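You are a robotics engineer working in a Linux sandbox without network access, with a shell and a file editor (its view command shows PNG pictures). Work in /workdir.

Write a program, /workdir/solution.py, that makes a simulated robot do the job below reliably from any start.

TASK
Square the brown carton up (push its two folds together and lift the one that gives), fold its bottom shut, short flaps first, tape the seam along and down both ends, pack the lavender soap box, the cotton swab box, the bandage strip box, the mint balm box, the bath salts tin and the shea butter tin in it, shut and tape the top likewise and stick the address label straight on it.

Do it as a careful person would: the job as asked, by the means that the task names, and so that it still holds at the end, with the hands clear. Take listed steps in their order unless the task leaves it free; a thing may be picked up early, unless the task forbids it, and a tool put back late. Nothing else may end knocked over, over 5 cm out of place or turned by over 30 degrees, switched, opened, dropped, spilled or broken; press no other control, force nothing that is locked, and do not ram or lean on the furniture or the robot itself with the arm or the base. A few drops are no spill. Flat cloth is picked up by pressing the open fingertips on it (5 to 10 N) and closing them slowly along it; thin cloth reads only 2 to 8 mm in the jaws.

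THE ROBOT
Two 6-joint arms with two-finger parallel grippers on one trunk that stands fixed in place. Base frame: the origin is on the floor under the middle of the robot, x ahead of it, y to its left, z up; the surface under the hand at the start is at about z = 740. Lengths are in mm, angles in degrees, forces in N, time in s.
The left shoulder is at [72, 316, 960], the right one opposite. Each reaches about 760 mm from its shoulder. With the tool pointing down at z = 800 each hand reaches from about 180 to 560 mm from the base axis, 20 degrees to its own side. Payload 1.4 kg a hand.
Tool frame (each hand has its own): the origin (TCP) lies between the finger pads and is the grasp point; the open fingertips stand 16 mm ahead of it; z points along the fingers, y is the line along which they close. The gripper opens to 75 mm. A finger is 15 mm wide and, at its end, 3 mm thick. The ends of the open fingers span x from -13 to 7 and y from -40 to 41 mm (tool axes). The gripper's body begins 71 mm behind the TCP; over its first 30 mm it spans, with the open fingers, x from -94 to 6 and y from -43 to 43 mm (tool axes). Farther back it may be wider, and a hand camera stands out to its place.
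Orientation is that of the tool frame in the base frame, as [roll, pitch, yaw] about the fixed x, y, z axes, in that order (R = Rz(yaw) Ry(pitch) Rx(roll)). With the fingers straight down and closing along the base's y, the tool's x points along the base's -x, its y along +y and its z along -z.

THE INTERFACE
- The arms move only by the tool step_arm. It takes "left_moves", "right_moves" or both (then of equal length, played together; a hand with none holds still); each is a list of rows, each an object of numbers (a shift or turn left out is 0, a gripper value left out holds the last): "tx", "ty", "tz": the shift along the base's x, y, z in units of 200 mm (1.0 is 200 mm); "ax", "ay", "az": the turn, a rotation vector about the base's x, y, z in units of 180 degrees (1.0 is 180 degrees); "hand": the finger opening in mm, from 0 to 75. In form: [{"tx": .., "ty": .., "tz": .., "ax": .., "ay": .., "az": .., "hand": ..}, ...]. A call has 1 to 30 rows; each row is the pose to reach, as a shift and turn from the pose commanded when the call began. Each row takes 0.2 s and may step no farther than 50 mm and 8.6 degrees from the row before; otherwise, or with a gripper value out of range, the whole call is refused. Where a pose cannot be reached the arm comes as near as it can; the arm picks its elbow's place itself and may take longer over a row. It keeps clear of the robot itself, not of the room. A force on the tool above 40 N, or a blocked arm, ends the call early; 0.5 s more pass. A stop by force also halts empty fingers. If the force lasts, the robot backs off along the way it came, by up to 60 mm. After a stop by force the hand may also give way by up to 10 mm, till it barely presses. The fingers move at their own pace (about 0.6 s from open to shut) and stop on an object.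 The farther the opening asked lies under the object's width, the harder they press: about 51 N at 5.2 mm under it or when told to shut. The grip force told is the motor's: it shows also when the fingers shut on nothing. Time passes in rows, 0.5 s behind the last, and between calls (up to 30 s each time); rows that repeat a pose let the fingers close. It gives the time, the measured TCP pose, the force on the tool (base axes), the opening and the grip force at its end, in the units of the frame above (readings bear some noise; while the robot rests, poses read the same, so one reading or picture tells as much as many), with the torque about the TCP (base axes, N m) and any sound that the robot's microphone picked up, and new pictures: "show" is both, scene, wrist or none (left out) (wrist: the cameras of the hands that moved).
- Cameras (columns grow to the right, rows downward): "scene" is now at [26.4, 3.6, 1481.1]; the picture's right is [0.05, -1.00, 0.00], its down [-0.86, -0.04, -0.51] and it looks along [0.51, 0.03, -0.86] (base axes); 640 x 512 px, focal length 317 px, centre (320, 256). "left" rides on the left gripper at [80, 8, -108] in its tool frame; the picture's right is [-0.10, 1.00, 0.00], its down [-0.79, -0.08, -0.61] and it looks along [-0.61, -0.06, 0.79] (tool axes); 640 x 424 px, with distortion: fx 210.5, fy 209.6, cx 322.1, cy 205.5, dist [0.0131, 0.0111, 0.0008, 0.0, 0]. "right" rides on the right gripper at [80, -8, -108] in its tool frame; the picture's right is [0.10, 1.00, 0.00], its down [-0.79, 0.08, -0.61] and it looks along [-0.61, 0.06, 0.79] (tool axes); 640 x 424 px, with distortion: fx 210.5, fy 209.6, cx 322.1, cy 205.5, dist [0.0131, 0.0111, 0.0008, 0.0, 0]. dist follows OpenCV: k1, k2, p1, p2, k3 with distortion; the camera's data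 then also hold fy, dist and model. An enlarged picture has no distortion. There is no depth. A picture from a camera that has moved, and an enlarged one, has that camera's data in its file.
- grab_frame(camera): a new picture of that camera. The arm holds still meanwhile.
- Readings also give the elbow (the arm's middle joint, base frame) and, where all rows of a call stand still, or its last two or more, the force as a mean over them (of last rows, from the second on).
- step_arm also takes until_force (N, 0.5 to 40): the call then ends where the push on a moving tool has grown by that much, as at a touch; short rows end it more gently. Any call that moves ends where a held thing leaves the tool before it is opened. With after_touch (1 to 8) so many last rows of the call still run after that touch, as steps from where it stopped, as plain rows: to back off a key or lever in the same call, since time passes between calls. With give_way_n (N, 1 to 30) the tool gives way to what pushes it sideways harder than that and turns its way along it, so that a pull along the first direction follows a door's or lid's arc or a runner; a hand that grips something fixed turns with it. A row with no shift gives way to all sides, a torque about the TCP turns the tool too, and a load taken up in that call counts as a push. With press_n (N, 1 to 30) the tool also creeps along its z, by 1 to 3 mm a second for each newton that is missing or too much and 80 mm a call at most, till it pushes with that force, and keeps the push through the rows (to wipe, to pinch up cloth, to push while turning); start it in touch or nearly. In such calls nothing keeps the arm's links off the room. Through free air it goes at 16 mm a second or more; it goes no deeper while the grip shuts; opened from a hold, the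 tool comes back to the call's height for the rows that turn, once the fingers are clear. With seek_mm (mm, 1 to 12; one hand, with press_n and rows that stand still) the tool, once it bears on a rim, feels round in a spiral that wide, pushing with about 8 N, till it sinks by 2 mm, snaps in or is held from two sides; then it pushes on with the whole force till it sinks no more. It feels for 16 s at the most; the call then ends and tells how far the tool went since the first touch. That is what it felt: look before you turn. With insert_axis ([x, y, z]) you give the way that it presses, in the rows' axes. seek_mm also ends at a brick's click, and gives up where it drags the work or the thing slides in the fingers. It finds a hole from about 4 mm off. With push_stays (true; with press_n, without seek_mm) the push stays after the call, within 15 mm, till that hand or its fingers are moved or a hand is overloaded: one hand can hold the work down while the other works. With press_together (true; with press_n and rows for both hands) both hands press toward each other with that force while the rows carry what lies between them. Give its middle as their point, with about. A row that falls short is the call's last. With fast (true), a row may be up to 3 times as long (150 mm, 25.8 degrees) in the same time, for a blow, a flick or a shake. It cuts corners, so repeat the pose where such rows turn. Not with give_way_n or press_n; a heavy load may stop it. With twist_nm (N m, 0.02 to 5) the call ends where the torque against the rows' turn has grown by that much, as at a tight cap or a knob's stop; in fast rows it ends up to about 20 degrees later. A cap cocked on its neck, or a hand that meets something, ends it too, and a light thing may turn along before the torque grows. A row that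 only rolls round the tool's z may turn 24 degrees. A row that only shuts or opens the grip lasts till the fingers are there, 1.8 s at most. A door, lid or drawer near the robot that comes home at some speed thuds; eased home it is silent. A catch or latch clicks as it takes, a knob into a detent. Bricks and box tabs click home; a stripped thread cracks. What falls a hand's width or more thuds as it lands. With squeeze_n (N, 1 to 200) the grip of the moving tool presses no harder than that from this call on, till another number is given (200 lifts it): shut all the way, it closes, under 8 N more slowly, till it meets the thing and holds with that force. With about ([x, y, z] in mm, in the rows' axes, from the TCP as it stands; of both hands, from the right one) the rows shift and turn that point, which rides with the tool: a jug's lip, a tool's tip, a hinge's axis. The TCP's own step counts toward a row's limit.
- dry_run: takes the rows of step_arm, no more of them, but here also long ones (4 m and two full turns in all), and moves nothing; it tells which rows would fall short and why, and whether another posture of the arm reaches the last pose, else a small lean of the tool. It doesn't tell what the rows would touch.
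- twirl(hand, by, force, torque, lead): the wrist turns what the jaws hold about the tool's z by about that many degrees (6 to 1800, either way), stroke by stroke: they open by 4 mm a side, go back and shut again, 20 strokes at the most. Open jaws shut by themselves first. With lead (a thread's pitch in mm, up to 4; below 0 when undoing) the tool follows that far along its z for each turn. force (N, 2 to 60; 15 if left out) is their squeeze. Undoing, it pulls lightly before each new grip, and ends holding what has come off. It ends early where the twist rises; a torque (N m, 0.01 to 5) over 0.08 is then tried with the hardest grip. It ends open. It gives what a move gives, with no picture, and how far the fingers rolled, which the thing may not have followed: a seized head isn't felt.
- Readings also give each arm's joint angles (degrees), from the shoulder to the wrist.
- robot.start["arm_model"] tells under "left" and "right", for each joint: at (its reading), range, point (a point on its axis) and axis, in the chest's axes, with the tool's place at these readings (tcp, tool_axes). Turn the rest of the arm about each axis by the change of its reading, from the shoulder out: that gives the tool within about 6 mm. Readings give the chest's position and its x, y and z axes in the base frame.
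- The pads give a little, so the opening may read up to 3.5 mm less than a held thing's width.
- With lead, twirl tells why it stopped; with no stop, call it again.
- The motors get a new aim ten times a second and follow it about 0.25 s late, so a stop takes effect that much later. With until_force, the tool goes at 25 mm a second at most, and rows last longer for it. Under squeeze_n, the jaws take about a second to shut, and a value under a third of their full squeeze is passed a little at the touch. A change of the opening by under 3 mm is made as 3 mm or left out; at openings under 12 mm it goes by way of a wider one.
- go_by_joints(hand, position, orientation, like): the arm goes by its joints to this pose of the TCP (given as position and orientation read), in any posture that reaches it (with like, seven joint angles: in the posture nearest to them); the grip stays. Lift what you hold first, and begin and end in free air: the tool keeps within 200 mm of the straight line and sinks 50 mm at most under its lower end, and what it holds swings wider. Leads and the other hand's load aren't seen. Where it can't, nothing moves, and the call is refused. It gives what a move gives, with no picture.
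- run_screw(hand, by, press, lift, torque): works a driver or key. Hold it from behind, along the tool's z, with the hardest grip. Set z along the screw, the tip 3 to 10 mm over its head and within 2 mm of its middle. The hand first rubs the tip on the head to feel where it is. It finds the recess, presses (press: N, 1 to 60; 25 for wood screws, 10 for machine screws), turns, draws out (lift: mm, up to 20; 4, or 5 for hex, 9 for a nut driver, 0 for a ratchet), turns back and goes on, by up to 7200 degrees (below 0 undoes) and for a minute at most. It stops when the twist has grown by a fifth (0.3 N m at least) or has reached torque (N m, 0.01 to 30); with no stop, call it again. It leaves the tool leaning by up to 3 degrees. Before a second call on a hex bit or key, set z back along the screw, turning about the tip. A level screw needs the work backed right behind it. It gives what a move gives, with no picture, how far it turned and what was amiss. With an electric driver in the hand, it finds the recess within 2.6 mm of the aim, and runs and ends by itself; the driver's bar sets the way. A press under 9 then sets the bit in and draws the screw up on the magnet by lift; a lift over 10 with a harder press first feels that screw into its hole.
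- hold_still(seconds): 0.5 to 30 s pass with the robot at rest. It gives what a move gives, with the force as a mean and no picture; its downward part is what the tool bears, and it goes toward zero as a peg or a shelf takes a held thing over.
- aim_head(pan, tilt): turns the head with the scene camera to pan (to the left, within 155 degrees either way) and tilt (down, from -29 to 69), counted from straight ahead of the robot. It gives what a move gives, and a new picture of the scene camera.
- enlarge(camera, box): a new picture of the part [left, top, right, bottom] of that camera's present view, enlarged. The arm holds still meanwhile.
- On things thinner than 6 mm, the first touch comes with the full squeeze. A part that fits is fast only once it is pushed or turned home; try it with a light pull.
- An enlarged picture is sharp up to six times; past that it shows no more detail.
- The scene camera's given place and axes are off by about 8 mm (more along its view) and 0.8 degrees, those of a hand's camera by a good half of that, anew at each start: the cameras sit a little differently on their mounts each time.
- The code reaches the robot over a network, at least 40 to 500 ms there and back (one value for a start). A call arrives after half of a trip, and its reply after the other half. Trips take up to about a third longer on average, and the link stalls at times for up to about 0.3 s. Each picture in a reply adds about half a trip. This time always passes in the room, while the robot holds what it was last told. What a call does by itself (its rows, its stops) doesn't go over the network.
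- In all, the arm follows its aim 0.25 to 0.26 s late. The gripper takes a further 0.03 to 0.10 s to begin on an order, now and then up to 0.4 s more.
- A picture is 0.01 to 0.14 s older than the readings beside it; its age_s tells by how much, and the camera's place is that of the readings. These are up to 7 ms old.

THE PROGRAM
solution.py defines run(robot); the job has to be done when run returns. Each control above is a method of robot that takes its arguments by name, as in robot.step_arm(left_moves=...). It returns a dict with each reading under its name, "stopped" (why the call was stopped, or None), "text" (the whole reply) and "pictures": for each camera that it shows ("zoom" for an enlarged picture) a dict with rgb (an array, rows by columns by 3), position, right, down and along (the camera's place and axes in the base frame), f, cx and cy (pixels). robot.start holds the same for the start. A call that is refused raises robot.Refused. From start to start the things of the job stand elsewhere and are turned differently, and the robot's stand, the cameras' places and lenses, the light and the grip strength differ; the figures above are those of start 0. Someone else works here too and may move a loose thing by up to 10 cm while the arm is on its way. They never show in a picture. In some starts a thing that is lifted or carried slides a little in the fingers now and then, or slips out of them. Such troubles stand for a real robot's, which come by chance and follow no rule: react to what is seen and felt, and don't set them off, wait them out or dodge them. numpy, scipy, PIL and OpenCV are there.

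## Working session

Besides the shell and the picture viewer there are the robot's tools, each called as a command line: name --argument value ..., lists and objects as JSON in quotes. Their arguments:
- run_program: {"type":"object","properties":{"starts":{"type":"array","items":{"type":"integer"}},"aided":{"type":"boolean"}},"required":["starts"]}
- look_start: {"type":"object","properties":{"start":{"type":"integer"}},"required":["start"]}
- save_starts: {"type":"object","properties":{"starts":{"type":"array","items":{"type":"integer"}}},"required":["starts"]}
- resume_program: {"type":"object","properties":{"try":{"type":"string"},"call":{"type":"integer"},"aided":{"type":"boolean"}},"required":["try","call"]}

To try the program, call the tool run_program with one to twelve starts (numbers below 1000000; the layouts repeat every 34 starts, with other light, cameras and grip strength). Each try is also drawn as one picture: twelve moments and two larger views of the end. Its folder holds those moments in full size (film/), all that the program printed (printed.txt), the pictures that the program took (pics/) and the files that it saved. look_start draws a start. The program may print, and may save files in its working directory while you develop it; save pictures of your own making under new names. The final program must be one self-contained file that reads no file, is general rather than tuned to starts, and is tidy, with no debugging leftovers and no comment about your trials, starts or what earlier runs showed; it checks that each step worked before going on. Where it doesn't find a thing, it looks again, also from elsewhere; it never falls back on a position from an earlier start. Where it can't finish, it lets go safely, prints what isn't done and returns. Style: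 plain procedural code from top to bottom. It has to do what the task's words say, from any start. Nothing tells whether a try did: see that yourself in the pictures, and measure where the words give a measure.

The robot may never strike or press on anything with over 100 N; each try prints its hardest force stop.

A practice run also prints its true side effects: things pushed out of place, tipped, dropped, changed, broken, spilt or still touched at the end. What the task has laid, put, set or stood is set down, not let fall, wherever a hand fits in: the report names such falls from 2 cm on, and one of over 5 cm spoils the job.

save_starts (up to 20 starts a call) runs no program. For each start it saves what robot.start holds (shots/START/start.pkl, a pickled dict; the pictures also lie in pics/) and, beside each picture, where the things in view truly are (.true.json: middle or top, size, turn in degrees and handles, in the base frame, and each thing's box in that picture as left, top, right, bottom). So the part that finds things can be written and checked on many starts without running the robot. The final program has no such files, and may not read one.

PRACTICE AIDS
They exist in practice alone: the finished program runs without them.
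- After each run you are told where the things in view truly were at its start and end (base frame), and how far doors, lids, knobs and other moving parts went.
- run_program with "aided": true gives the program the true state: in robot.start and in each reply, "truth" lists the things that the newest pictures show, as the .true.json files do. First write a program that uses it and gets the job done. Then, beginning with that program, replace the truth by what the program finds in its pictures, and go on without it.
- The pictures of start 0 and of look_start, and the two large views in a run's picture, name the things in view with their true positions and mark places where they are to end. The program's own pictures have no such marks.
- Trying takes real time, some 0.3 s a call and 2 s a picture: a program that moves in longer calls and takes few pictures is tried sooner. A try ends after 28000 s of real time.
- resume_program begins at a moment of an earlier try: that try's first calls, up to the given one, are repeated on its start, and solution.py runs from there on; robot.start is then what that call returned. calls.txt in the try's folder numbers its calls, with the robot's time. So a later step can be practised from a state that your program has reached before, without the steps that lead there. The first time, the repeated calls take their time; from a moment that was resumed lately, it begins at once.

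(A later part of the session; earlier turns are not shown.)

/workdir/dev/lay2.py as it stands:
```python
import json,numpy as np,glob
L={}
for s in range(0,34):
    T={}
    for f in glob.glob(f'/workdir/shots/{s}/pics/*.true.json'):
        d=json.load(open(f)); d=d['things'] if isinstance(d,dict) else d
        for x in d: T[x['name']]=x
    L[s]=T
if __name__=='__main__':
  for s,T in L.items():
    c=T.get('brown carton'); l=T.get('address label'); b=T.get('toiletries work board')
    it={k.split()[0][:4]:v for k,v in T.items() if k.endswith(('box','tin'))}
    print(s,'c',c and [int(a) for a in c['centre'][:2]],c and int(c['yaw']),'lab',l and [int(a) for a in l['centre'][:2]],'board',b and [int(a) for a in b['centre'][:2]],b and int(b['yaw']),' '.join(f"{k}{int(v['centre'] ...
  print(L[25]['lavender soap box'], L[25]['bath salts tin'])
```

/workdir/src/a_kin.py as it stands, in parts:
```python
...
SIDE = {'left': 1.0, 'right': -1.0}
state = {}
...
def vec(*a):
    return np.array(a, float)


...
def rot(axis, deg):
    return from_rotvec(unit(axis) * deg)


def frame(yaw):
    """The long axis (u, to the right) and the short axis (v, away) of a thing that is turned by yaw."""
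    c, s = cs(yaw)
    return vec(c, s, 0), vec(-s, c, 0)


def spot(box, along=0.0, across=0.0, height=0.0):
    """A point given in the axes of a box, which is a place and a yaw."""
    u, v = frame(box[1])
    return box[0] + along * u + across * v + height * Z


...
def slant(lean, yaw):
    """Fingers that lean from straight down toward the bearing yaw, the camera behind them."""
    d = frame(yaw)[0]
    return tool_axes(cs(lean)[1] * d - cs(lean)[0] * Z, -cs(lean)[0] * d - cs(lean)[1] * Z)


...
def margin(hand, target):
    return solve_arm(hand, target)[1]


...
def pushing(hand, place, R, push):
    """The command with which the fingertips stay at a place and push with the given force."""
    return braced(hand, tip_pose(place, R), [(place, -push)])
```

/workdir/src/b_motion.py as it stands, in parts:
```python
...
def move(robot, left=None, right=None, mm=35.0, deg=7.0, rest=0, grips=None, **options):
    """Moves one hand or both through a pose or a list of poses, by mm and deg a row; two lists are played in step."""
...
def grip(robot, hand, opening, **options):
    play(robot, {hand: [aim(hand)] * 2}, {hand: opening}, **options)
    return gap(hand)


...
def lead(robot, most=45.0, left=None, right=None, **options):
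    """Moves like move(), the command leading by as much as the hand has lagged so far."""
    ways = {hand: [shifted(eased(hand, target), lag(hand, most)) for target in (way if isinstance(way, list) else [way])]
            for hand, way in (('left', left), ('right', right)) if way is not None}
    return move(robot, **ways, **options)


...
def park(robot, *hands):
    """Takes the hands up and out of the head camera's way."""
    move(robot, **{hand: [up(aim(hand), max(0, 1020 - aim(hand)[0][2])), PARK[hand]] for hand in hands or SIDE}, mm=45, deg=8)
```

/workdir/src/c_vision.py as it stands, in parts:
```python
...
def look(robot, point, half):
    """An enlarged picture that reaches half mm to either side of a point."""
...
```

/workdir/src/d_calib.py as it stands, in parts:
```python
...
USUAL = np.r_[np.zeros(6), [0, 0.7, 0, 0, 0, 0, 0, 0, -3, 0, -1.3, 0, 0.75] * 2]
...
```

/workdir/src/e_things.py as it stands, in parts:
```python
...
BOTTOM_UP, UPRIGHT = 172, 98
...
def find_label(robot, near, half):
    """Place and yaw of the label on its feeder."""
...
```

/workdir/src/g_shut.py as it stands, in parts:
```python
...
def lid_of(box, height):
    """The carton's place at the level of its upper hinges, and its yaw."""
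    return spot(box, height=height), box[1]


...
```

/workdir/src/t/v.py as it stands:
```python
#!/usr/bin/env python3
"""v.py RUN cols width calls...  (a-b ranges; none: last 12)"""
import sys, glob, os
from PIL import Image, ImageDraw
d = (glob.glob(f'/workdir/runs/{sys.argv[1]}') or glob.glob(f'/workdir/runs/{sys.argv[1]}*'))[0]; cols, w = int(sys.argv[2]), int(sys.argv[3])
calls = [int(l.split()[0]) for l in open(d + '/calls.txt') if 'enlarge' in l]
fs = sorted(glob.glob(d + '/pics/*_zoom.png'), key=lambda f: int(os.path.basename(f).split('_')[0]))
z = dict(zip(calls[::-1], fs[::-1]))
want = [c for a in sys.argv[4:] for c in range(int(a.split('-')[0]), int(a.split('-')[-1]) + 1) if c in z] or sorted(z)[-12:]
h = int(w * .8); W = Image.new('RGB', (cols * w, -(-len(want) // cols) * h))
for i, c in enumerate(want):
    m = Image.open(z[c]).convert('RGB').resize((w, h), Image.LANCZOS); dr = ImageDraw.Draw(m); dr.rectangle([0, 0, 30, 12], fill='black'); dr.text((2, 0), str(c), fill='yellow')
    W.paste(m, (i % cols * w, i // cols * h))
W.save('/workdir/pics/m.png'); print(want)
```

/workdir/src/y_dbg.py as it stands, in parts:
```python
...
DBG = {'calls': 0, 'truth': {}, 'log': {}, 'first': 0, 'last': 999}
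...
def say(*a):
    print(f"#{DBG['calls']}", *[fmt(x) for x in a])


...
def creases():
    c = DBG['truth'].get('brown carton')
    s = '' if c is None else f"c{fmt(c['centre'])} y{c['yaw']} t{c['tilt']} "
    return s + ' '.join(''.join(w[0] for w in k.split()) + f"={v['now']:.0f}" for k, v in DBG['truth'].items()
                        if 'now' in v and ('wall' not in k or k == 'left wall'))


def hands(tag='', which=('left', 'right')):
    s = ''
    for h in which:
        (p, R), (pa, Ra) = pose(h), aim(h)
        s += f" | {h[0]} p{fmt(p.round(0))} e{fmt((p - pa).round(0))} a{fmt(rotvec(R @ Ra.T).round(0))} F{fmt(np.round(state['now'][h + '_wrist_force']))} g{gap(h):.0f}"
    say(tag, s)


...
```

View /workdir/pics/m.png

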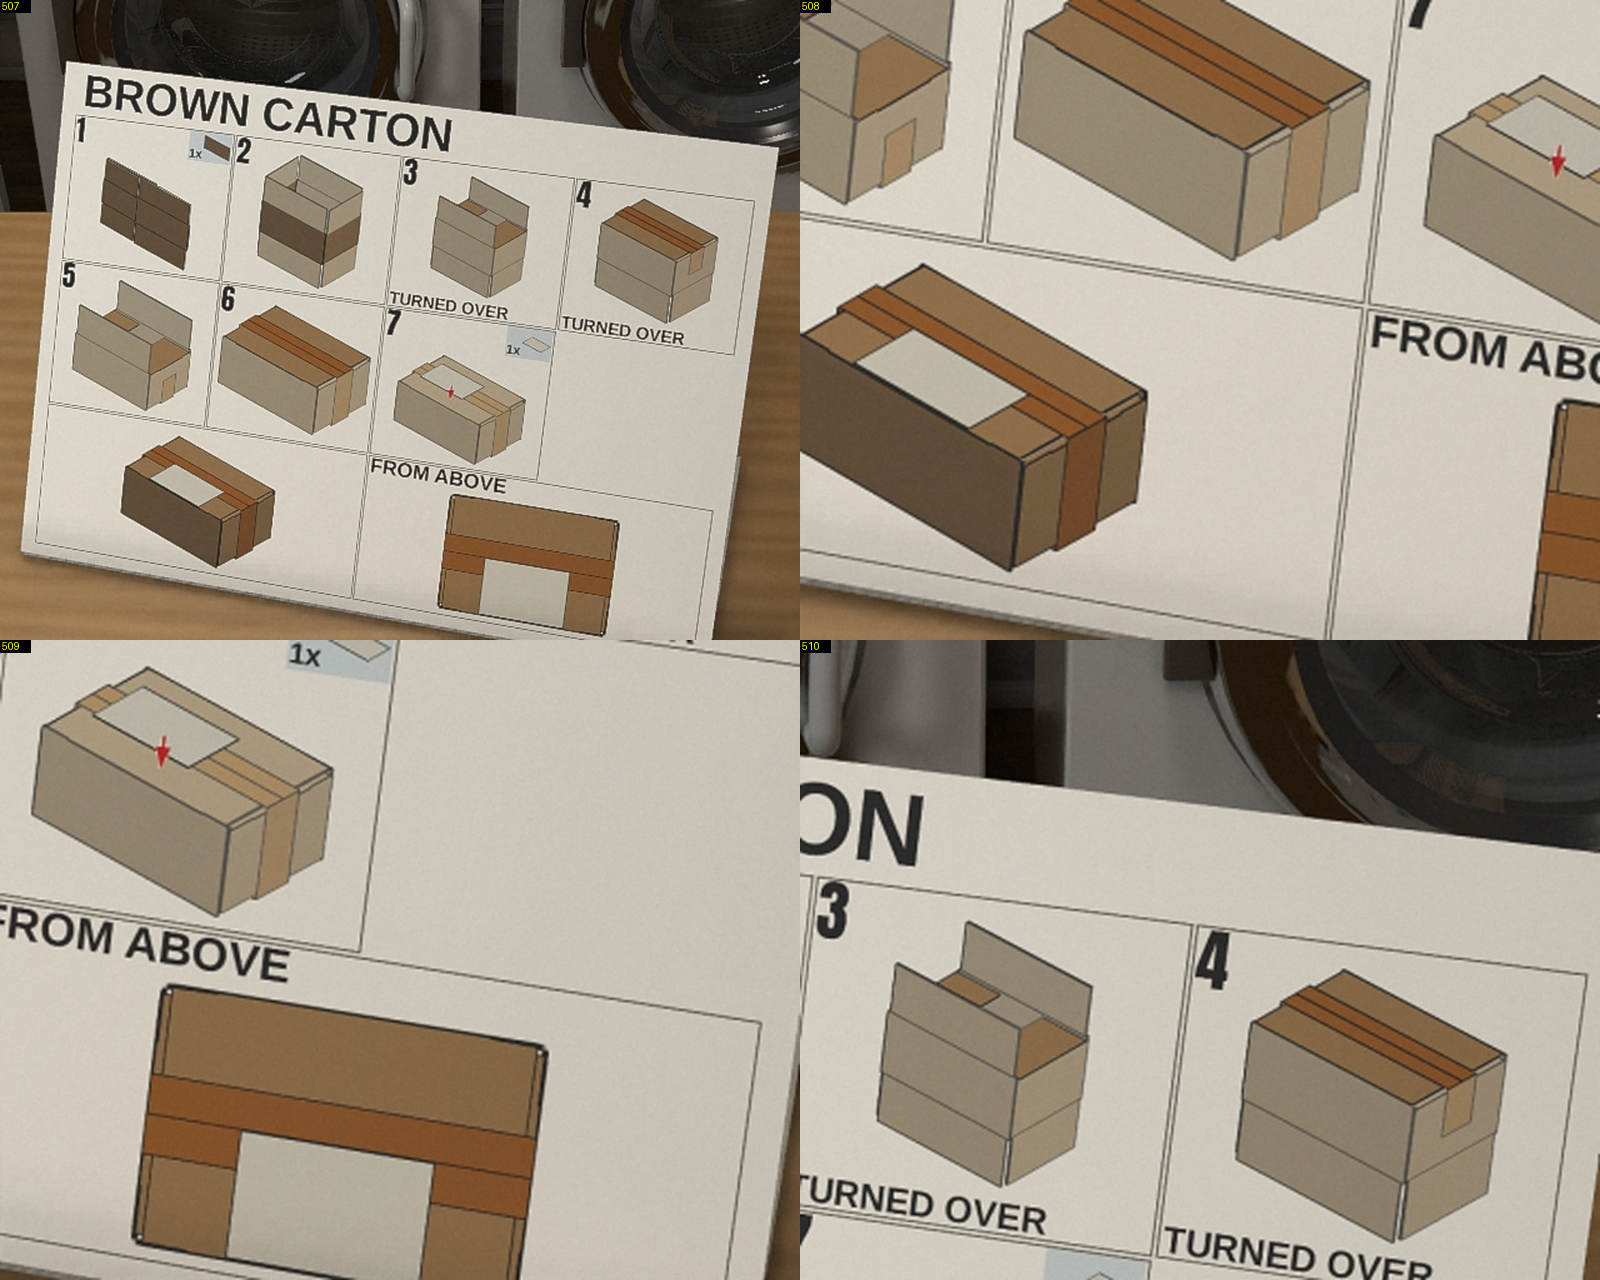

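```bash
cd /workdir
cat > /tmp/k1.py <<'EOF'
exec(open('/workdir/src/t/lib.py').read())
exec(open('/workdir/dev/lay2.py').read().split("if __name__")[0]); TRUTH=L
state.update(errors={h:USUAL[6:19] for h in SIDE})
labs=sorted([(tuple(TRUTH[n]['address label']['centre'][:2]),n) for n in range(34)])
for (x,y),n in labs[::2]:
    row=[]
    for b in (-45,-25,0,20,40):
        for roll in (90,-90):
            p=next((p for p in range(0,90,3) if min(margin('right',(vec(x-49,y,824)-k*slant(90-p,b)[:,2],slant(90-p,b)@rot(Z,roll))) for k in (0,35))>2),99)
            row.append(p)
    print(n,x,y,row)
print((slant(90,0)@rot(Z,90))[:,0])
EOF
python3 /tmp/k1.py
```

```text
19 411.0 -474.0 [33, 21, 24, 33, 12, 24, 3, 99, 9, 99]
15 418.0 -492.0 [27, 21, 24, 27, 12, 21, 3, 99, 12, 99]
25 430.0 -498.0 [27, 21, 24, 27, 12, 21, 3, 99, 12, 99]
6 430.0 -448.0 [30, 18, 27, 27, 15, 27, 6, 99, 6, 99]
3 464.0 -433.0 [24, 15, 24, 24, 18, 24, 6, 99, 3, 99]
32 464.0 -380.0 [21, 12, 27, 21, 21, 27, 12, 21, 3, 99]
5 466.0 -440.0 [24, 15, 24, 24, 15, 24, 6, 99, 3, 99]
30 480.0 -498.0 [21, 18, 21, 21, 12, 18, 3, 99, 6, 99]
8 480.0 -398.0 [21, 12, 24, 21, 18, 24, 9, 18, 3, 99]
23 480.0 -348.0 [99, 9, 24, 18, 24, 27, 15, 21, 6, 99]
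20 515.0 -350.0 [15, 6, 24, 18, 21, 24, 12, 21, 3, 99]
27 520.0 -426.0 [18, 12, 21, 18, 15, 21, 6, 15, 0, 99]
33 530.0 -498.0 [18, 12, 18, 18, 9, 15, 3, 6, 3, 99]
1 530.0 -398.0 [15, 9, 21, 18, 18, 21, 9, 15, 0, 99]
14 565.0 -434.0 [15, 9, 18, 15, 12, 18, 3, 12, 0, 3]
26 566.0 -317.0 [9, 3, 18, 12, 18, 18, 12, 18, 3, 9]
29 580.0 -398.0 [12, 6, 18, 12, 12, 18, 6, 12, 0, 3]
[-0.  1. -0.]
```

```bash
cd /workdir; cat > /tmp/x1.py <<'EOF'
LABEL_GRIP = vec(-56, -24, 0)
def label_hold(label, pitch, back=0, above=0):
    R = slant(90 - pitch, label[1] + 30) @ rot(Z, 90)
    return spot(label, *LABEL_GRIP) - back * R[:, 2] + above * Z, R
def lab(robot):
    label = find_label(robot, state['label'][0], 20)
    move(robot, right=[label_hold(label, 20, 70, 120), label_hold(label, 8, 50)], grips={'right': 26}, rest=1)
    look(robot, label[0], 120)
    lead(robot, right=label_hold(label, 8), mm=10, rest=2)
    hands('at', ['right']); look(robot, label[0] - 40 * X, 90)
    grip(robot, 'right', 0, squeeze_n=30)
    hands('grip', ['right']); look(robot, label[0] - 40 * X, 90); say(DBG['truth'].get('address label'))
    for back, above in ((0, 10), (5, 25), (20, 50), (60, 90)):
        move(robot, right=label_hold(label, 8, back, above), mm=6, rest=2)
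        hands('up', ['right']); look(robot, label[0] + above * Z - back * X, 120); say(DBG['truth'].get('address label'))
    top = lid_of(state['carton'], UPRIGHT + 2)
    goal = spot(top, 0, -37), top[1]
    move(robot, right=label_hold(goal, 15, 0, 70), mm=25, rest=2)
    hands('over', ['right']); look(robot, goal[0] + 50 * Z, 150); say(DBG['truth'].get('address label'))
JOB = JOB + (('label', lab),)
EOF
src/mk.py from=069_start28:21 /tmp/x1.py
```

```text
resume 069_start28 call 505
```

resume_program --try "069_start28" --call 505 --aided true

```text
start 28: the program ran to its end; ended at 1093 s after 18 calls; force stops 0; side effects: cp label is still touched; picture: runs/073_start28/film.png
truly, at the start (base frame, mm): brown carton middle [501.0, 24.0, 742.0], turned -97.0 degrees; lavender soap box middle [563.0, 250.0, 763.0], turned -169.0 degrees; brown carton inside top [459.0, 30.0, 818.0], turned -97.0 degrees; cotton swab box middle [455.0, 229.0, 764.0], turned -169.0 degrees; bandage strip box middle [547.0, 333.0, 762.0], turned -169.0 degrees; mint balm box middle [439.0, 312.0, 766.0], turned -169.0 degrees; bath salts tin middle [532.0, 412.0, 773.0], turned -169.0 degrees; shea butter tin middle [424.0, 391.0, 766.0], turned -169.0 degrees; address label middle [593.0, -451.0, 824.0], turned -89.0 degrees; brown carton back bottom flap middle [397.0, -114.0, 751.0], turned to 0.0 degrees (shut 90.0, open 0.0); brown carton front bottom flap middle [416.0, 35.0, 742.0], turned to 0.0 degrees (shut 90.0, open 0.0); brown carton right bottom flap middle [396.0, -149.0, 744.0], turned to -0.0 degrees (shut 90.0, open 0.0); brown carton left bottom flap middle [424.0, 70.0, 748.0], turned to 0.0 degrees (shut 90.0, open 0.0);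 brown carton back wall middle [482.0, -124.0, 751.0], turned to 178.0 degrees (shut 90.0, open 0.0); brown carton left wall middle [506.0, 59.0, 748.0], turned to 2.0 degrees (shut 90.0, open 0.0); brown carton back top flap middle [568.0, -135.0, 751.0], turned to 0.0 degrees (shut 90.0, open 0.0)
truly, at the end (base frame, mm): brown carton middle [539.0, 34.0, 790.0], turned -40.0 degrees; address label middle [468.0, -57.0, 885.0], turned -128.0 degrees; brown carton back top flap middle [471.0, -58.0, 838.0], turned to 90.2 degrees (shut 90.0, open 0.0); brown carton left top flap middle [437.0, 21.0, 834.0], turned to 90.0 degrees (shut 90.0, open 0.0); brown carton front top flap middle [515.0, 5.0, 838.0], turned to 90.3 degrees (shut 90.0, open 0.0); brown carton back wall middle [446.0, -88.0, 790.0], turned to 92.4 degrees (shut 90.0, open 0.0); brown carton left wall middle [407.0, 44.0, 790.0], turned to 87.6 degrees (shut 90.0, open 0.0); brown carton right top flap middle [549.0, -75.0, 834.0], turned to 90.0 degrees (shut 90.0, open 0.0); brown carton right wall middle [579.0, -98.0, 790.0], turned to 87.6 degrees (shut 90.0, open 0.0); red tape gun middle [449.0, -375.0, 778.0], turned -91.0 degrees; toiletries work board middle [492.0, 328.0, 744.0], turned -169.0 degrees; packing work board middle [567.0, -388.0, 744.0], turned -89.0 degrees
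truly, parts that move: brown carton back bottom flap turns from 90 (shut) to 0 (open) degrees: 0 at the start, 0 to 0 on the way, 0 at the end; brown carton front bottom flap turns from 90 (shut) to 0 (open) degrees: 0 at the start, 0 to 0 on the way, 0 at the end; brown carton right bottom flap turns from 90 (shut) to 0 (open) degrees: -0 at the start, -0 to -0 on the way, -0 at the end; brown carton left bottom flap turns from 90 (shut) to 0 (open) degrees: 0 at the start, 0 to 0 on the way, 0 at the end; brown carton back wall turns from 90 (shut) to 0 (open) degrees: 178 at the start, 92.4 to 178 on the way, 92.4 at the end; brown carton left wall turns from 90 (shut) to 0 (open) degrees: 2 at the start, 2 to 87.6 on the way, 87.6 at the end; brown carton back top flap turns from 90 (shut) to 0 (open) degrees: 0 at the start, 0 to 90.2 on the way, 90.2 at the end; brown carton right wall turns from 90 (shut) to 0 (open) degrees: 87.6 at the start, 87.6 to 87.6 on the way, 87.6 at the end
== stage 21 label call 505 t=1069
#506   saw address label [597.9 -449.5] -89.6 score 0.86 err [4.9 1.5] -0.6
#509 at  | r p[541 -472 824] e[-0 1 1] a[0 -0 1] F[-3 1 3] g26
#511 grip  | r p[542 -472 827] e[0 1 3] a[0 -1 1] F[-1 0 0] g0
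#512 [593 -451 827] y-89.0 t0
#513 up  | r p[542 -472 834] e[-0 2 0] a[1 0 1] F[2 -3 -3] g0
#514 [593 -451 830] y-89.0 t9
#515 up  | r p[539 -475 848] e[2 1 -2] a[0 0 0] F[3 -2 -3] g0
#516 [591 -453 837] y-89.0 t15
#517 up  | r p[527 -484 875] e[2 0 -1] a[0 0 0] F[2 -2 -2] g0
#518 [576 -462 857] y-89.0 t24
#519 up  | r p[493 -504 922] e[2 0 -0] a[0 0 -0] F[3 -2 -2] g0
#520 [542 -483 903] y-90.0 t24
#521 over  | r p[419 -37 911] e[1 2 1] a[-0 -0 0] F[-1 -2 1] g0
#522 [468 -57 885] y-128.0 t29
== stage 22 end call 523 t=1093
```

```bash
cd /workdir; python3 src/t/v.py 073 3 620
```

```text
[506, 508, 510, 512, 514, 516, 518, 520, 522]
```

View /workdir/pics/m.png

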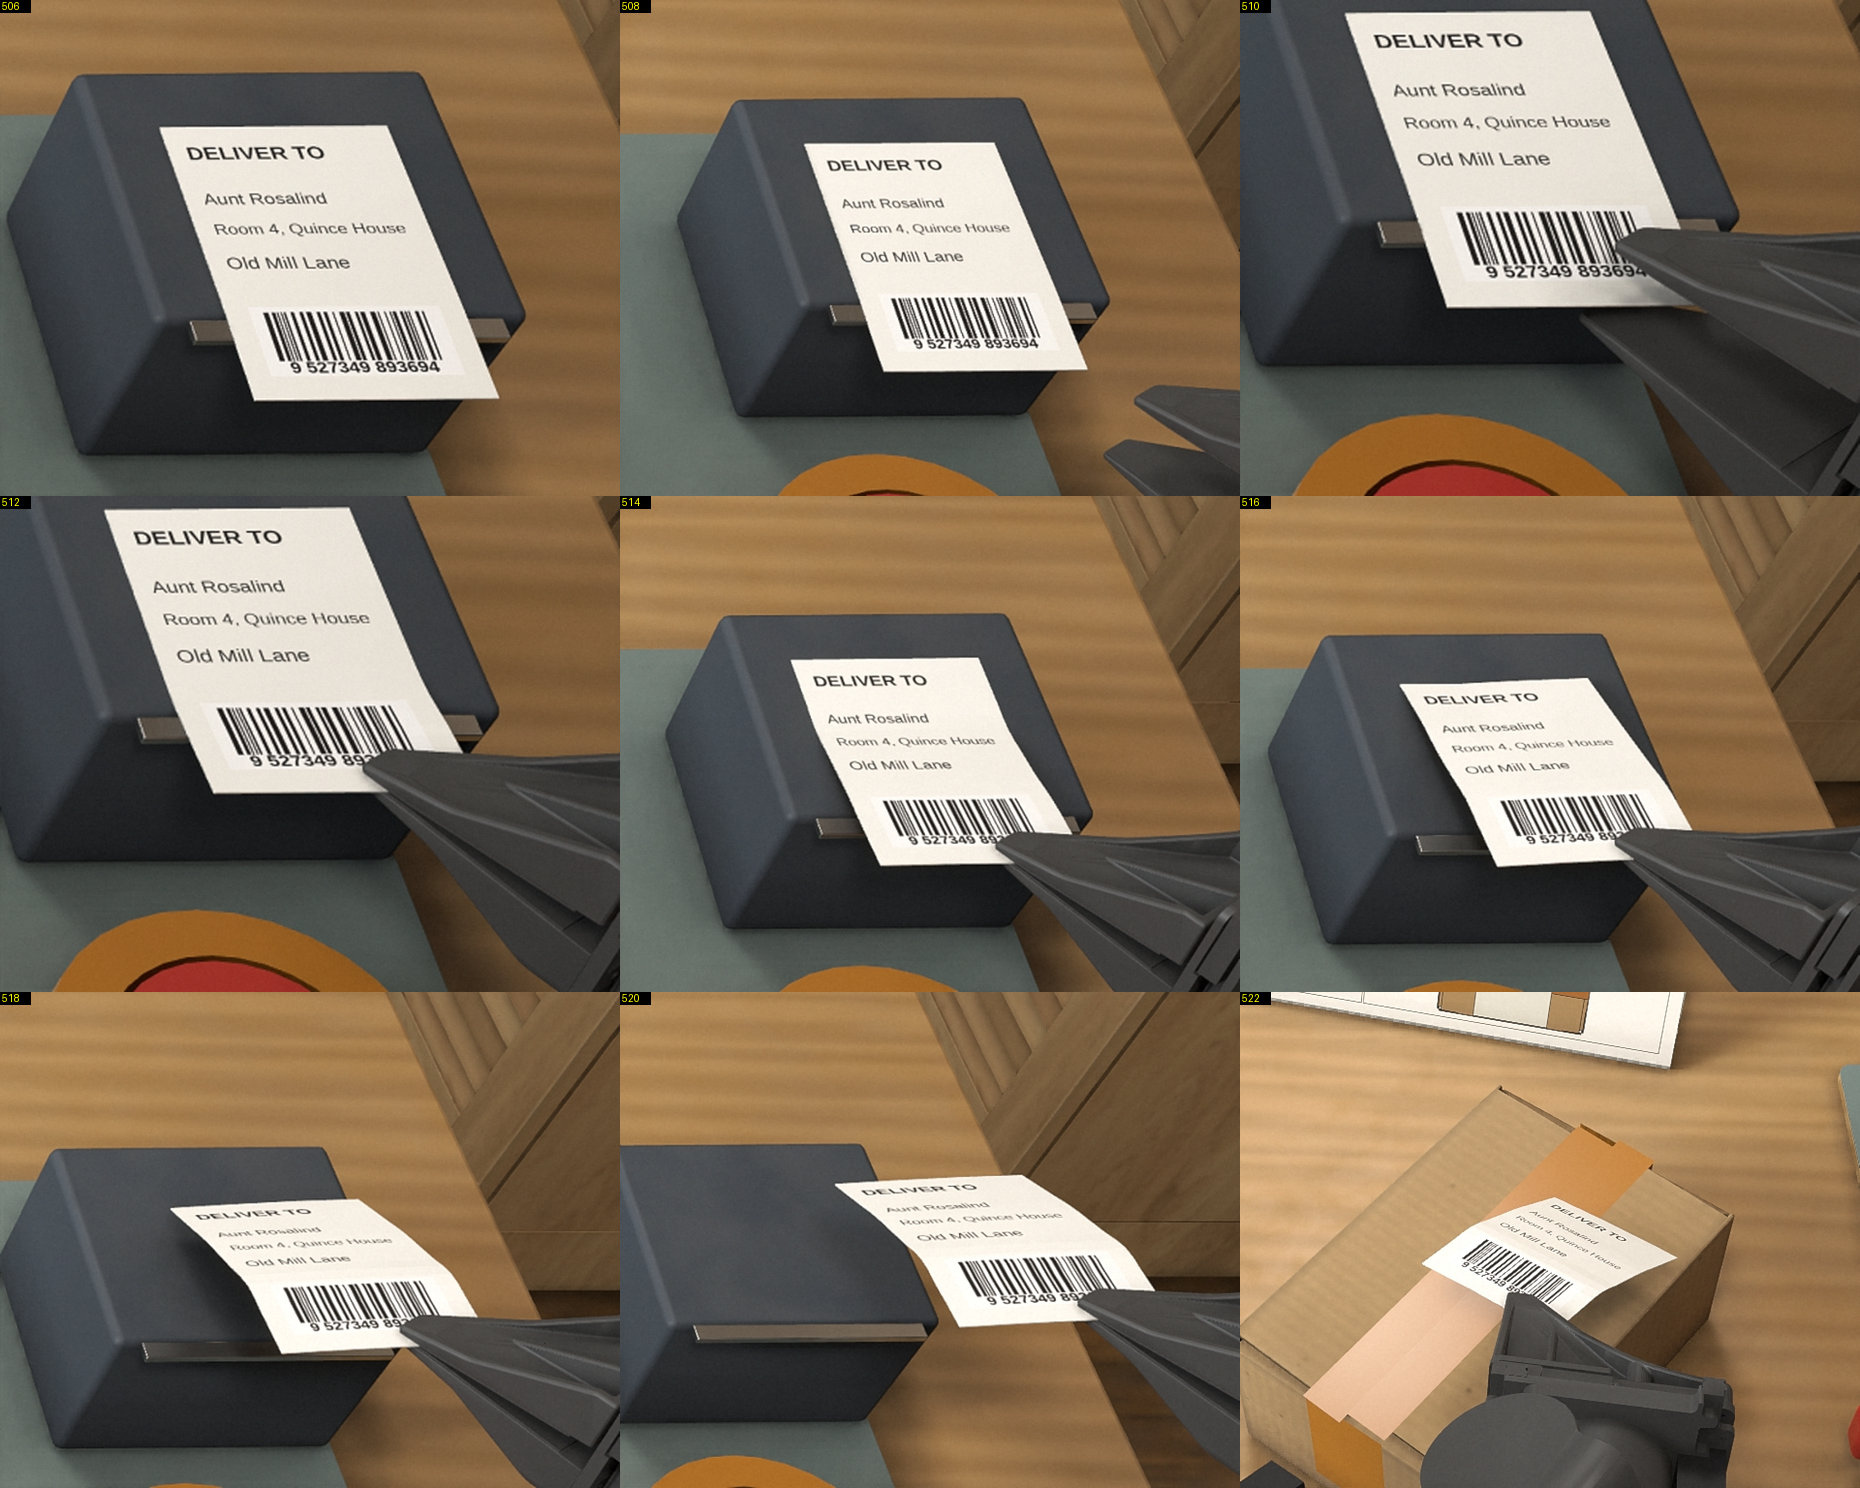

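```bash
cd /workdir; cat > /tmp/x1.py <<'EOF'
LABEL_GRIP = vec(-56, -24, 0)
def label_hold(label, pitch, along=0, above=0, back=0):
    R = rot(frame(label[1])[1], pitch) @ slant(90, label[1] + 30) @ rot(Z, 90)
    return spot(label, *LABEL_GRIP + vec(along, 0, above)) - back * R[:, 2], R
def lab(robot):
    top = lid_of(state['carton'], UPRIGHT + 1)
    goal = spot(top, 0, -37), top[1]
    def at(tag):
        hands(tag, ['right']); look(robot, goal[0] + 10 * Z, 110); say(DBG['truth'].get('address label'), creases()[:30])
    for along, above in ((14, 70), (14, 55), (12, 45), (8, 35), (4, 25), (0, 11)):
        lead(robot, right=label_hold(goal, 15, along, above), mm=6, rest=2)
        at(f'{above}')
    for along, above in ((6, 30), (14, 55), (20, 80)):
        move(robot, right=label_hold(goal, 15, along, above), mm=6, rest=2)
        at(f'{above}')
JOB = JOB + (('label', lab), ('label', lab))
EOF
src/mk.py from=073_start28:22 /tmp/x1.py
```

```text
resume 073_start28 call 523
```

resume_program --try "073_start28" --call 523 --aided true

```text
start 28: the program ran to its end; ended at 1110 s after 19 calls; force stops 0; side effects: cp label is still touched; picture: runs/074_start28/film.png
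truly, at the start (base frame, mm): brown carton middle [501.0, 24.0, 742.0], turned -97.0 degrees; lavender soap box middle [563.0, 250.0, 763.0], turned -169.0 degrees; brown carton inside top [459.0, 30.0, 818.0], turned -97.0 degrees; cotton swab box middle [455.0, 229.0, 764.0], turned -169.0 degrees; bandage strip box middle [547.0, 333.0, 762.0], turned -169.0 degrees; mint balm box middle [439.0, 312.0, 766.0], turned -169.0 degrees; bath salts tin middle [532.0, 412.0, 773.0], turned -169.0 degrees; shea butter tin middle [424.0, 391.0, 766.0], turned -169.0 degrees; address label middle [593.0, -451.0, 824.0], turned -89.0 degrees; brown carton back bottom flap middle [397.0, -114.0, 751.0], turned to 0.0 degrees (shut 90.0, open 0.0); brown carton front bottom flap middle [416.0, 35.0, 742.0], turned to 0.0 degrees (shut 90.0, open 0.0); brown carton right bottom flap middle [396.0, -149.0, 744.0], turned to -0.0 degrees (shut 90.0, open 0.0); brown carton left bottom flap middle [424.0, 70.0, 748.0], turned to 0.0 degrees (shut 90.0, open 0.0); brown carton back wall middle [482.0, -124.0, 751.0], turned to 178.0 degrees (shut 90.0, open 0.0); brown carton left wall middle [506.0, 59.0, 748.0], turned to 2.0 degrees (shut 90.0, open 0.0); brown carton back top flap middle [568.0, -135.0, 751.0], turned to 0.0 degrees (shut 90.0, open 0.0)
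truly, at the end (base frame, mm): brown carton middle [539.0, 34.0, 790.0], turned -40.0 degrees; address label middle [484.0, -68.0, 895.0], turned -129.0 degrees; brown carton back top flap middle [471.0, -58.0, 838.0], turned to 90.2 degrees (shut 90.0, open 0.0); brown carton left top flap middle [437.0, 21.0, 834.0], turned to 90.0 degrees (shut 90.0, open 0.0); brown carton front top flap middle [515.0, 5.0, 838.0], turned to 90.3 degrees (shut 90.0, open 0.0); brown carton back wall middle [446.0, -88.0, 790.0], turned to 92.4 degrees (shut 90.0, open 0.0); brown carton right top flap middle [549.0, -75.0, 834.0], turned to 90.0 degrees (shut 90.0, open 0.0); brown carton left wall middle [407.0, 44.0, 790.0], turned to 87.6 degrees (shut 90.0, open 0.0); brown carton right wall middle [579.0, -98.0, 790.0], turned to 87.6 degrees (shut 90.0, open 0.0); red tape gun middle [449.0, -375.0, 778.0], turned -91.0 degrees; packing work board middle [567.0, -388.0, 744.0], turned -89.0 degrees; toiletries work board middle [492.0, 328.0, 744.0], turned -169.0 degrees
truly, parts that move: brown carton back bottom flap turns from 90 (shut) to 0 (open) degrees: 0 at the start, 0 to 0 on the way, 0 at the end; brown carton front bottom flap turns from 90 (shut) to 0 (open) degrees: 0 at the start, 0 to 0 on the way, 0 at the end; brown carton right bottom flap turns from 90 (shut) to 0 (open) degrees: -0 at the start, -0 to -0 on the way, -0 at the end; brown carton left bottom flap turns from 90 (shut) to 0 (open) degrees: 0 at the start, 0 to 0 on the way, 0 at the end; brown carton back wall turns from 90 (shut) to 0 (open) degrees: 178 at the start, 92.4 to 178 on the way, 92.4 at the end; brown carton left wall turns from 90 (shut) to 0 (open) degrees: 2 at the start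, 2 to 87.6 on the way, 87.6 at the end; brown carton back top flap turns from 90 (shut) to 0 (open) degrees: 0 at the start, 0 to 90.2 on the way, 90.2 at the end; brown carton right wall turns from 90 (shut) to 0 (open) degrees: 87.6 at the start, 87.6 to 87.6 on the way, 87.6 at the end
== stage 22 label call 523 t=1093
#524 70  | r p[430 -50 909] e[1 0 1] a[-0 -0 -0] F[0 1 3] g0
#525 [478 -67 885] y-129.0 t29 c[539 34 790] y-40.0 t90 btf=9
#526 55  | r p[430 -49 894] e[1 -0 1] a[-0 0 0] F[-0 1 1] g0
#527 [478 -65 869] y-129.0 t30 c[539 34 790] y-40.0 t90 btf=9
#528 45  | r p[428 -46 882] e[1 0 -0] a[-0 0 0] F[-2 -1 2] g0
#529 [479 -66 862] y-129.0 t25 c[539 34 790] y-40.0 t90 btf=9
#530 35  | r p[425 -45 875] e[1 -0 0] a[0 -0 0] F[0 1 -3] g0
#531 [478 -65 858] y-129.0 t20 c[539 34 790] y-40.0 t90 btf=9
#532 25  | r p[421 -41 864] e[1 1 -0] a[0 0 0] F[-1 -1 1] g0
#533 [475 -62 853] y-129.0 t13 c[539 34 790] y-40.0 t90 btf=9
#534 11  | r p[419 -39 851] e[1 1 1] a[0 0 1] F[0 -0 0] g0
#535 [474 -61 846] y-129.0 t4 c[539 34 790] y-40.0 t90 btf=9
#536 30  | r p[425 -43 869] e[1 0 -0] a[-0 -0 -0] F[-0 -0 -2] g0
#537 [477 -62 855] y-129.0 t16 c[539 34 790] y-40.0 t90 btf=9
#538 55  | r p[430 -48 894] e[1 1 0] a[-0 -0 -0] F[2 1 -2] g0
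#539 [479 -64 870] y-129.0 t29 c[539 34 790] y-40.0 t90 btf=9
#540 80  | r p[435 -51 919] e[0 1 0] a[-0 -0 0] F[-1 -2 1] g0
#541 [484 -68 895] y-129.0 t30 c[539 34 790] y-40.0 t90 btf=9
== stage 23 end call 542 t=1110
```

```bash
cd /workdir; python3 src/t/v.py 074 3 560
```

```text
[525, 527, 529, 531, 533, 535, 537, 539, 541]
```

View /workdir/pics/m.png

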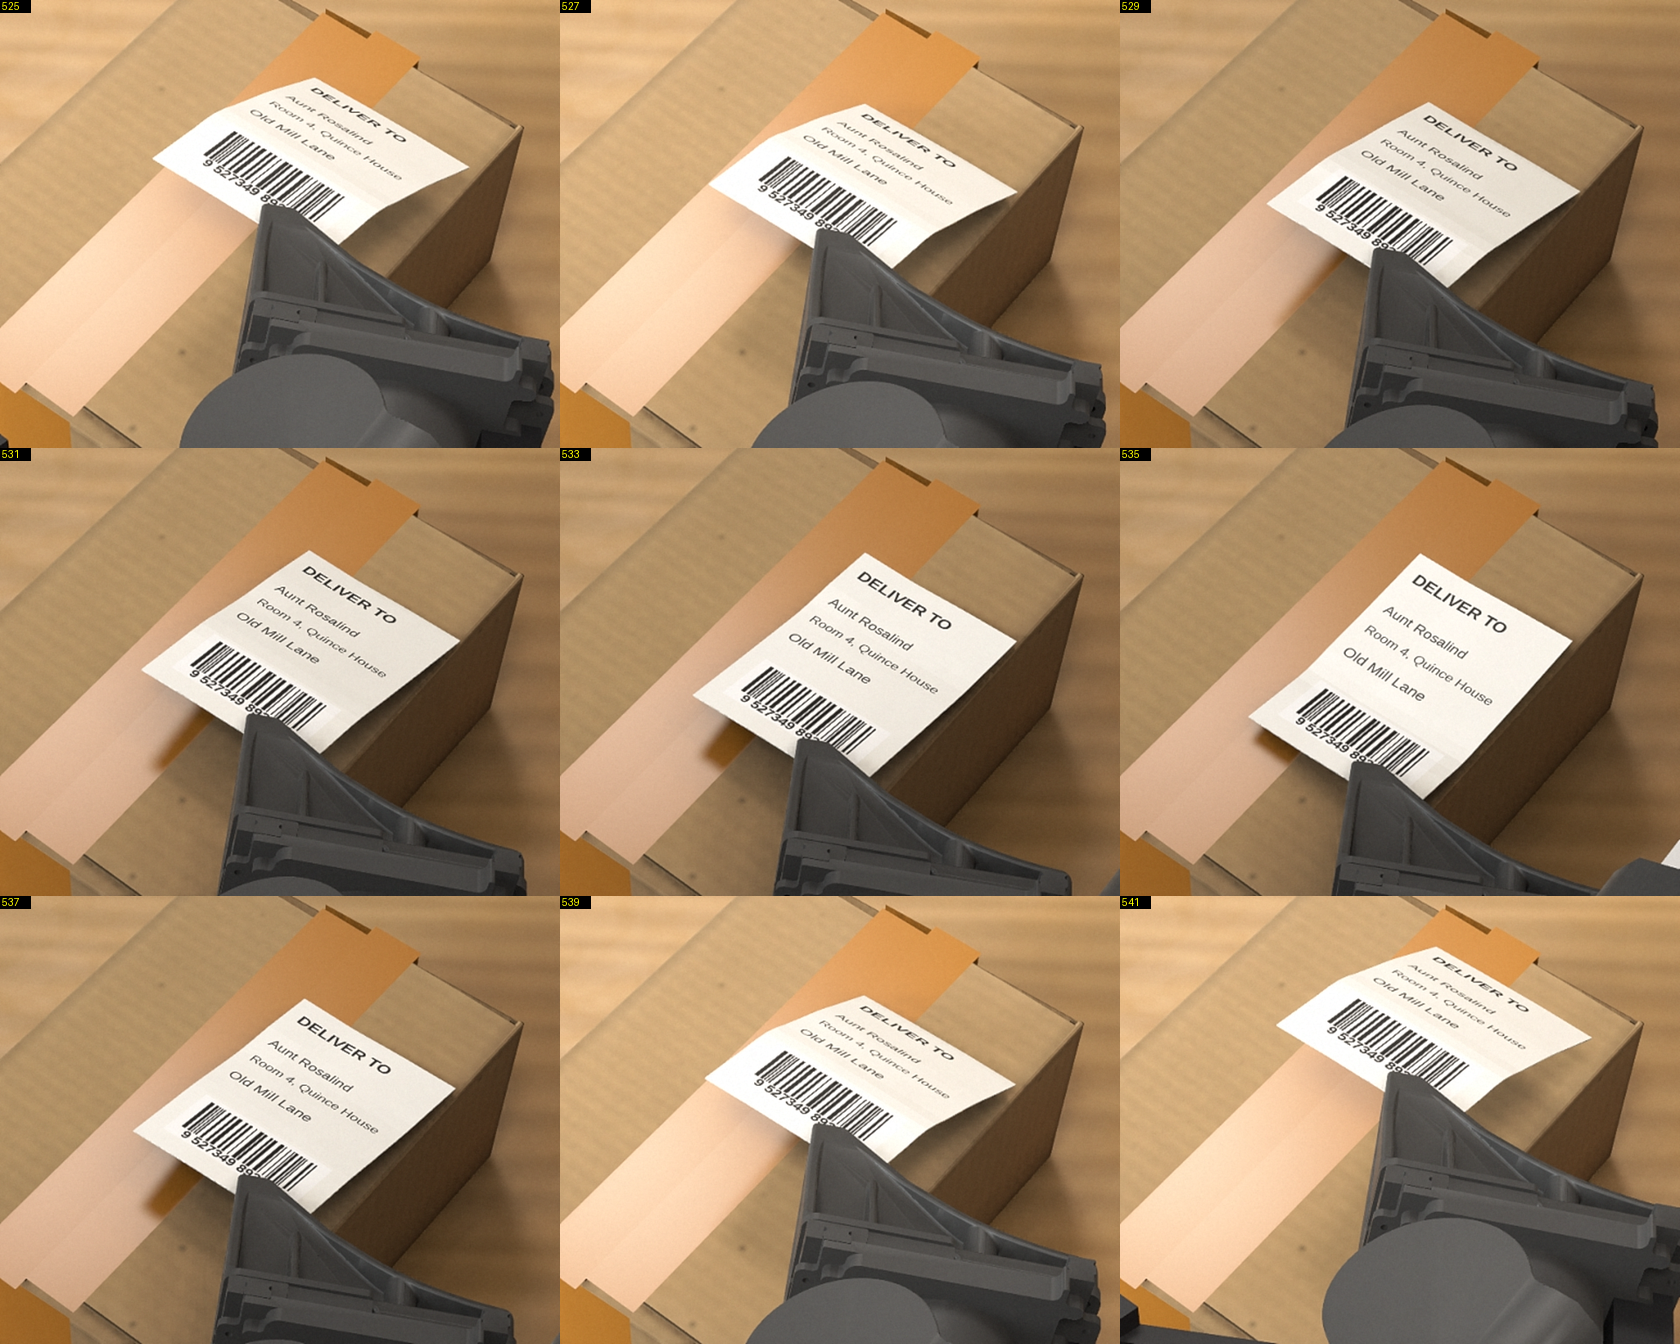

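```bash
cd /workdir; cat > /tmp/x1.py <<'EOF'
LABEL_GRIP = vec(-56, -24, 0)
def label_hold(label, pitch, along=0, above=0, back=0):
    R = rot(frame(label[1])[1], pitch) @ slant(90, label[1] + 30) @ rot(Z, 90)
    return spot(label, *LABEL_GRIP + vec(along, 0, above)) - back * R[:, 2], R
def lab(robot):
    top = lid_of(state['carton'], UPRIGHT + 1)
    goal = spot(top, 0, -34), top[1]
    def at(tag):
        hands(tag); look(robot, goal[0] + 10 * Z, 110); say(DBG['truth'].get('address label'), creases()[:30])
    def rub(along, above=0, force=0, drag=0):
        return pushing('left', spot(goal, along, 0, above), slant(22, goal[1]), drag * frame(goal[1])[0] - force * Z)
    lead(robot, right=[label_hold(goal, 15, along, above) for along, above in ((14, 70), (12, 45), (4, 25), (0, 10))], mm=8, rest=2)
    at('laid')
    move(robot, left=[rub(45, 130), rub(45, 25)], grips={'left': 40})
    move(robot, left=[rub(45), rub(45, 0, 6)], mm=6, rest=2)
    at('pressed')
    move(robot, left=[rub(a, 0, 6, -2) for a in (45, 20, -5)], mm=6, rest=2)
    at('rubbed')
    grip(robot, 'right', 8)
    at('open')
    move(robot, right=label_hold(goal, 15, 0, 8, 15), mm=4, rest=1)
    at('back 15')
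    move(robot, right=label_hold(goal, 15, 0, 12, 45), mm=6, rest=1)
    at('back 45')
    move(robot, right=label_hold(goal, 15, 0, 12, 90), mm=20)
    park(robot, 'right')
    at('right gone')
    move(robot, left=[rub(a, 0, 6, -2) for a in (-5, -30, -50)], mm=6, rest=2)
    at('rubbed')
    move(robot, left=[rub(-50), rub(-50, 40)], mm=10)
    park(robot, 'left')
    at('done')
JOB = JOB + (('label', lab), ('label', lab))
EOF
src/mk.py from=073_start28:22 /tmp/x1.py
```

```text
resume 073_start28 call 523
```

resume_program --try "073_start28" --call 523 --aided true

```text
start 28: the program ran to its end; ended at 1128 s after 22 calls; force stops 0; side effects: none; picture: runs/075_start28/film.png
truly, at the start (base frame, mm): brown carton middle [501.0, 24.0, 742.0], turned -97.0 degrees; lavender soap box middle [563.0, 250.0, 763.0], turned -169.0 degrees; brown carton inside top [459.0, 30.0, 818.0], turned -97.0 degrees; cotton swab box middle [455.0, 229.0, 764.0], turned -169.0 degrees; bandage strip box middle [547.0, 333.0, 762.0], turned -169.0 degrees; mint balm box middle [439.0, 312.0, 766.0], turned -169.0 degrees; bath salts tin middle [532.0, 412.0, 773.0], turned -169.0 degrees; shea butter tin middle [424.0, 391.0, 766.0], turned -169.0 degrees; address label middle [593.0, -451.0, 824.0], turned -89.0 degrees; brown carton back bottom flap middle [397.0, -114.0, 751.0], turned to 0.0 degrees (shut 90.0, open 0.0); brown carton front bottom flap middle [416.0, 35.0, 742.0], turned to 0.0 degrees (shut 90.0, open 0.0); brown carton right bottom flap middle [396.0, -149.0, 744.0], turned to -0.0 degrees (shut 90.0, open 0.0); brown carton left bottom flap middle [424.0, 70.0, 748.0], turned to 0.0 degrees (shut 90.0, open 0.0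); brown carton back wall middle [482.0, -124.0, 751.0], turned to 178.0 degrees (shut 90.0, open 0.0); brown carton left wall middle [506.0, 59.0, 748.0], turned to 2.0 degrees (shut 90.0, open 0.0); brown carton back top flap middle [568.0, -135.0, 751.0], turned to 0.0 degrees (shut 90.0, open 0.0)
truly, at the end (base frame, mm): brown carton middle [514.0, 57.0, 790.0], turned -42.0 degrees; address label middle [446.0, -34.0, 841.0], turned -131.0 degrees; red tape gun middle [449.0, -375.0, 778.0], turned -91.0 degrees; toiletries work board middle [492.0, 328.0, 744.0], turned -169.0 degrees
truly, parts that move: brown carton back bottom flap turns from 90 (shut) to 0 (open) degrees: 0 at the start, 0 to 0 on the way, 0 at the end; brown carton front bottom flap turns from 90 (shut) to 0 (open) degrees: 0 at the start, 0 to 0 on the way, 0 at the end; brown carton right bottom flap turns from 90 (shut) to 0 (open) degrees: -0 at the start, -0 to -0 on the way, -0 at the end; brown carton left bottom flap turns from 90 (shut) to 0 (open) degrees: 0 at the start, 0 to 0 on the way, 0 at the end; brown carton back wall turns from 90 (shut) to 0 (open) degrees: 178 at the start, 92.4 to 178 on the way, 92.4 at the end; brown carton left wall turns from 90 (shut) to 0 (open) degrees: 2 at the start, 2 to 87.6 on the way, 87.6 at the end; brown carton back top flap turns from 90 (shut) to 0 (open) degrees: 0 at the start, 0 to 90.2 on the way, 90.2 at the end; brown carton left top flap turns from 90 (shut) to 0 (open) degrees: 90 at the start, 89.9 to 90 on the way, 89.9 at the end
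== stage 22 label call 523 t=1093
#524 laid  | l p[200 521 1021] e[0 1 1] a[-0 -1 0] F[-1 0 0] g0 | r p[421 -37 849] e[1 2 1] a[0 -0 0] F[-0 -1 1] g0
#525 [476 -59 845] y-129.0 t2 c[540 35 790] y-40.0 t90 btf=9
#527 pressed  | l p[509 -77 856] e[8 -5 12] a[-2 -3 1] F[-6 5 7] g40 | r p[421 -37 849] e[1 2 1] a[0 0 0] F[-1 0 0] g0
#528 [476 -59 845] y-129.0 t1 c[540 35 790] y-40.0 t90 btf=9
#529 rubbed  | l p[477 -49 856] e[20 -14 12] a[-5 -6 -0] F[5 -5 7] g40 | r p[421 -37 848] e[1 2 0] a[0 0 1] F[1 0 -0] g0
#530 [474 -57 845] y-129.0 t0 c[539 37 790] y-40.0 t90 btf=9
#531 open  | l p[476 -49 856] e[19 -14 12] a[-4 -6 -0] F[3 -4 6] g40 | r p[422 -37 852] e[2 1 4] a[1 -0 0] F[-2 -3 3] g9
#532 [474 -57 845] y-129.0 t0 c[539 37 790] y-40.0 t90 btf=9
#533 back 15  | l p[476 -49 856] e[19 -14 12] a[-4 -6 -0] F[4 -4 7] g40 | r p[407 -33 851] e[1 1 1] a[0 -0 0] F[1 1 -2] g9
#534 [474 -57 843] y-129.0 t0 c[539 37 790] y-40.0 t90 btf=9
#535 back 45  | l p[476 -49 856] e[19 -14 12] a[-4 -6 -0] F[5 -3 6] g40 | r p[379 -29 861] e[2 1 -0] a[0 0 0] F[1 1 -2] g9
#536 [474 -57 842] y-129.0 t0 c[539 37 790] y-40.0 t90 btf=9
#538 right gone  | l p[476 -49 856] e[19 -14 12] a[-4 -6 -0] F[3 -1 6] g40 | r p[200 -519 1021] e[0 1 1] a[-1 0 -0] F[-2 3 -2] g9
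#539 [474 -57 841] y-129.0 t0 c[539 37 790] y-40.0 t90 btf=9
#540 rubbed  | l p[441 -20 855] e[19 -14 11] a[-4 -5 -0] F[4 -4 6] g40 | r p[200 -519 1021] e[0 1 1] a[-1 0 -0] F[-1 1 -2] g9
#541 [446 -34 841] y-131.0 t0 c[515 57 790] y-42.0 t90 btf=9
#543 done  | l p[201 521 1021] e[1 1 1] a[0 -1 1] F[-0 -3 -2] g40 | r p[200 -519 1021] e[0 1 1] a[-1 0 -0] F[-1 2 -0] g9
#544 [446 -34 841] y-131.0 t0 c[514 57 790] y-42.0 t90 
== stage 23 end call 545 t=1128
```

```bash
cd /workdir; python3 src/t/v.py 075 3 560
```

```text
[525, 528, 530, 532, 534, 536, 539, 541, 544]
```

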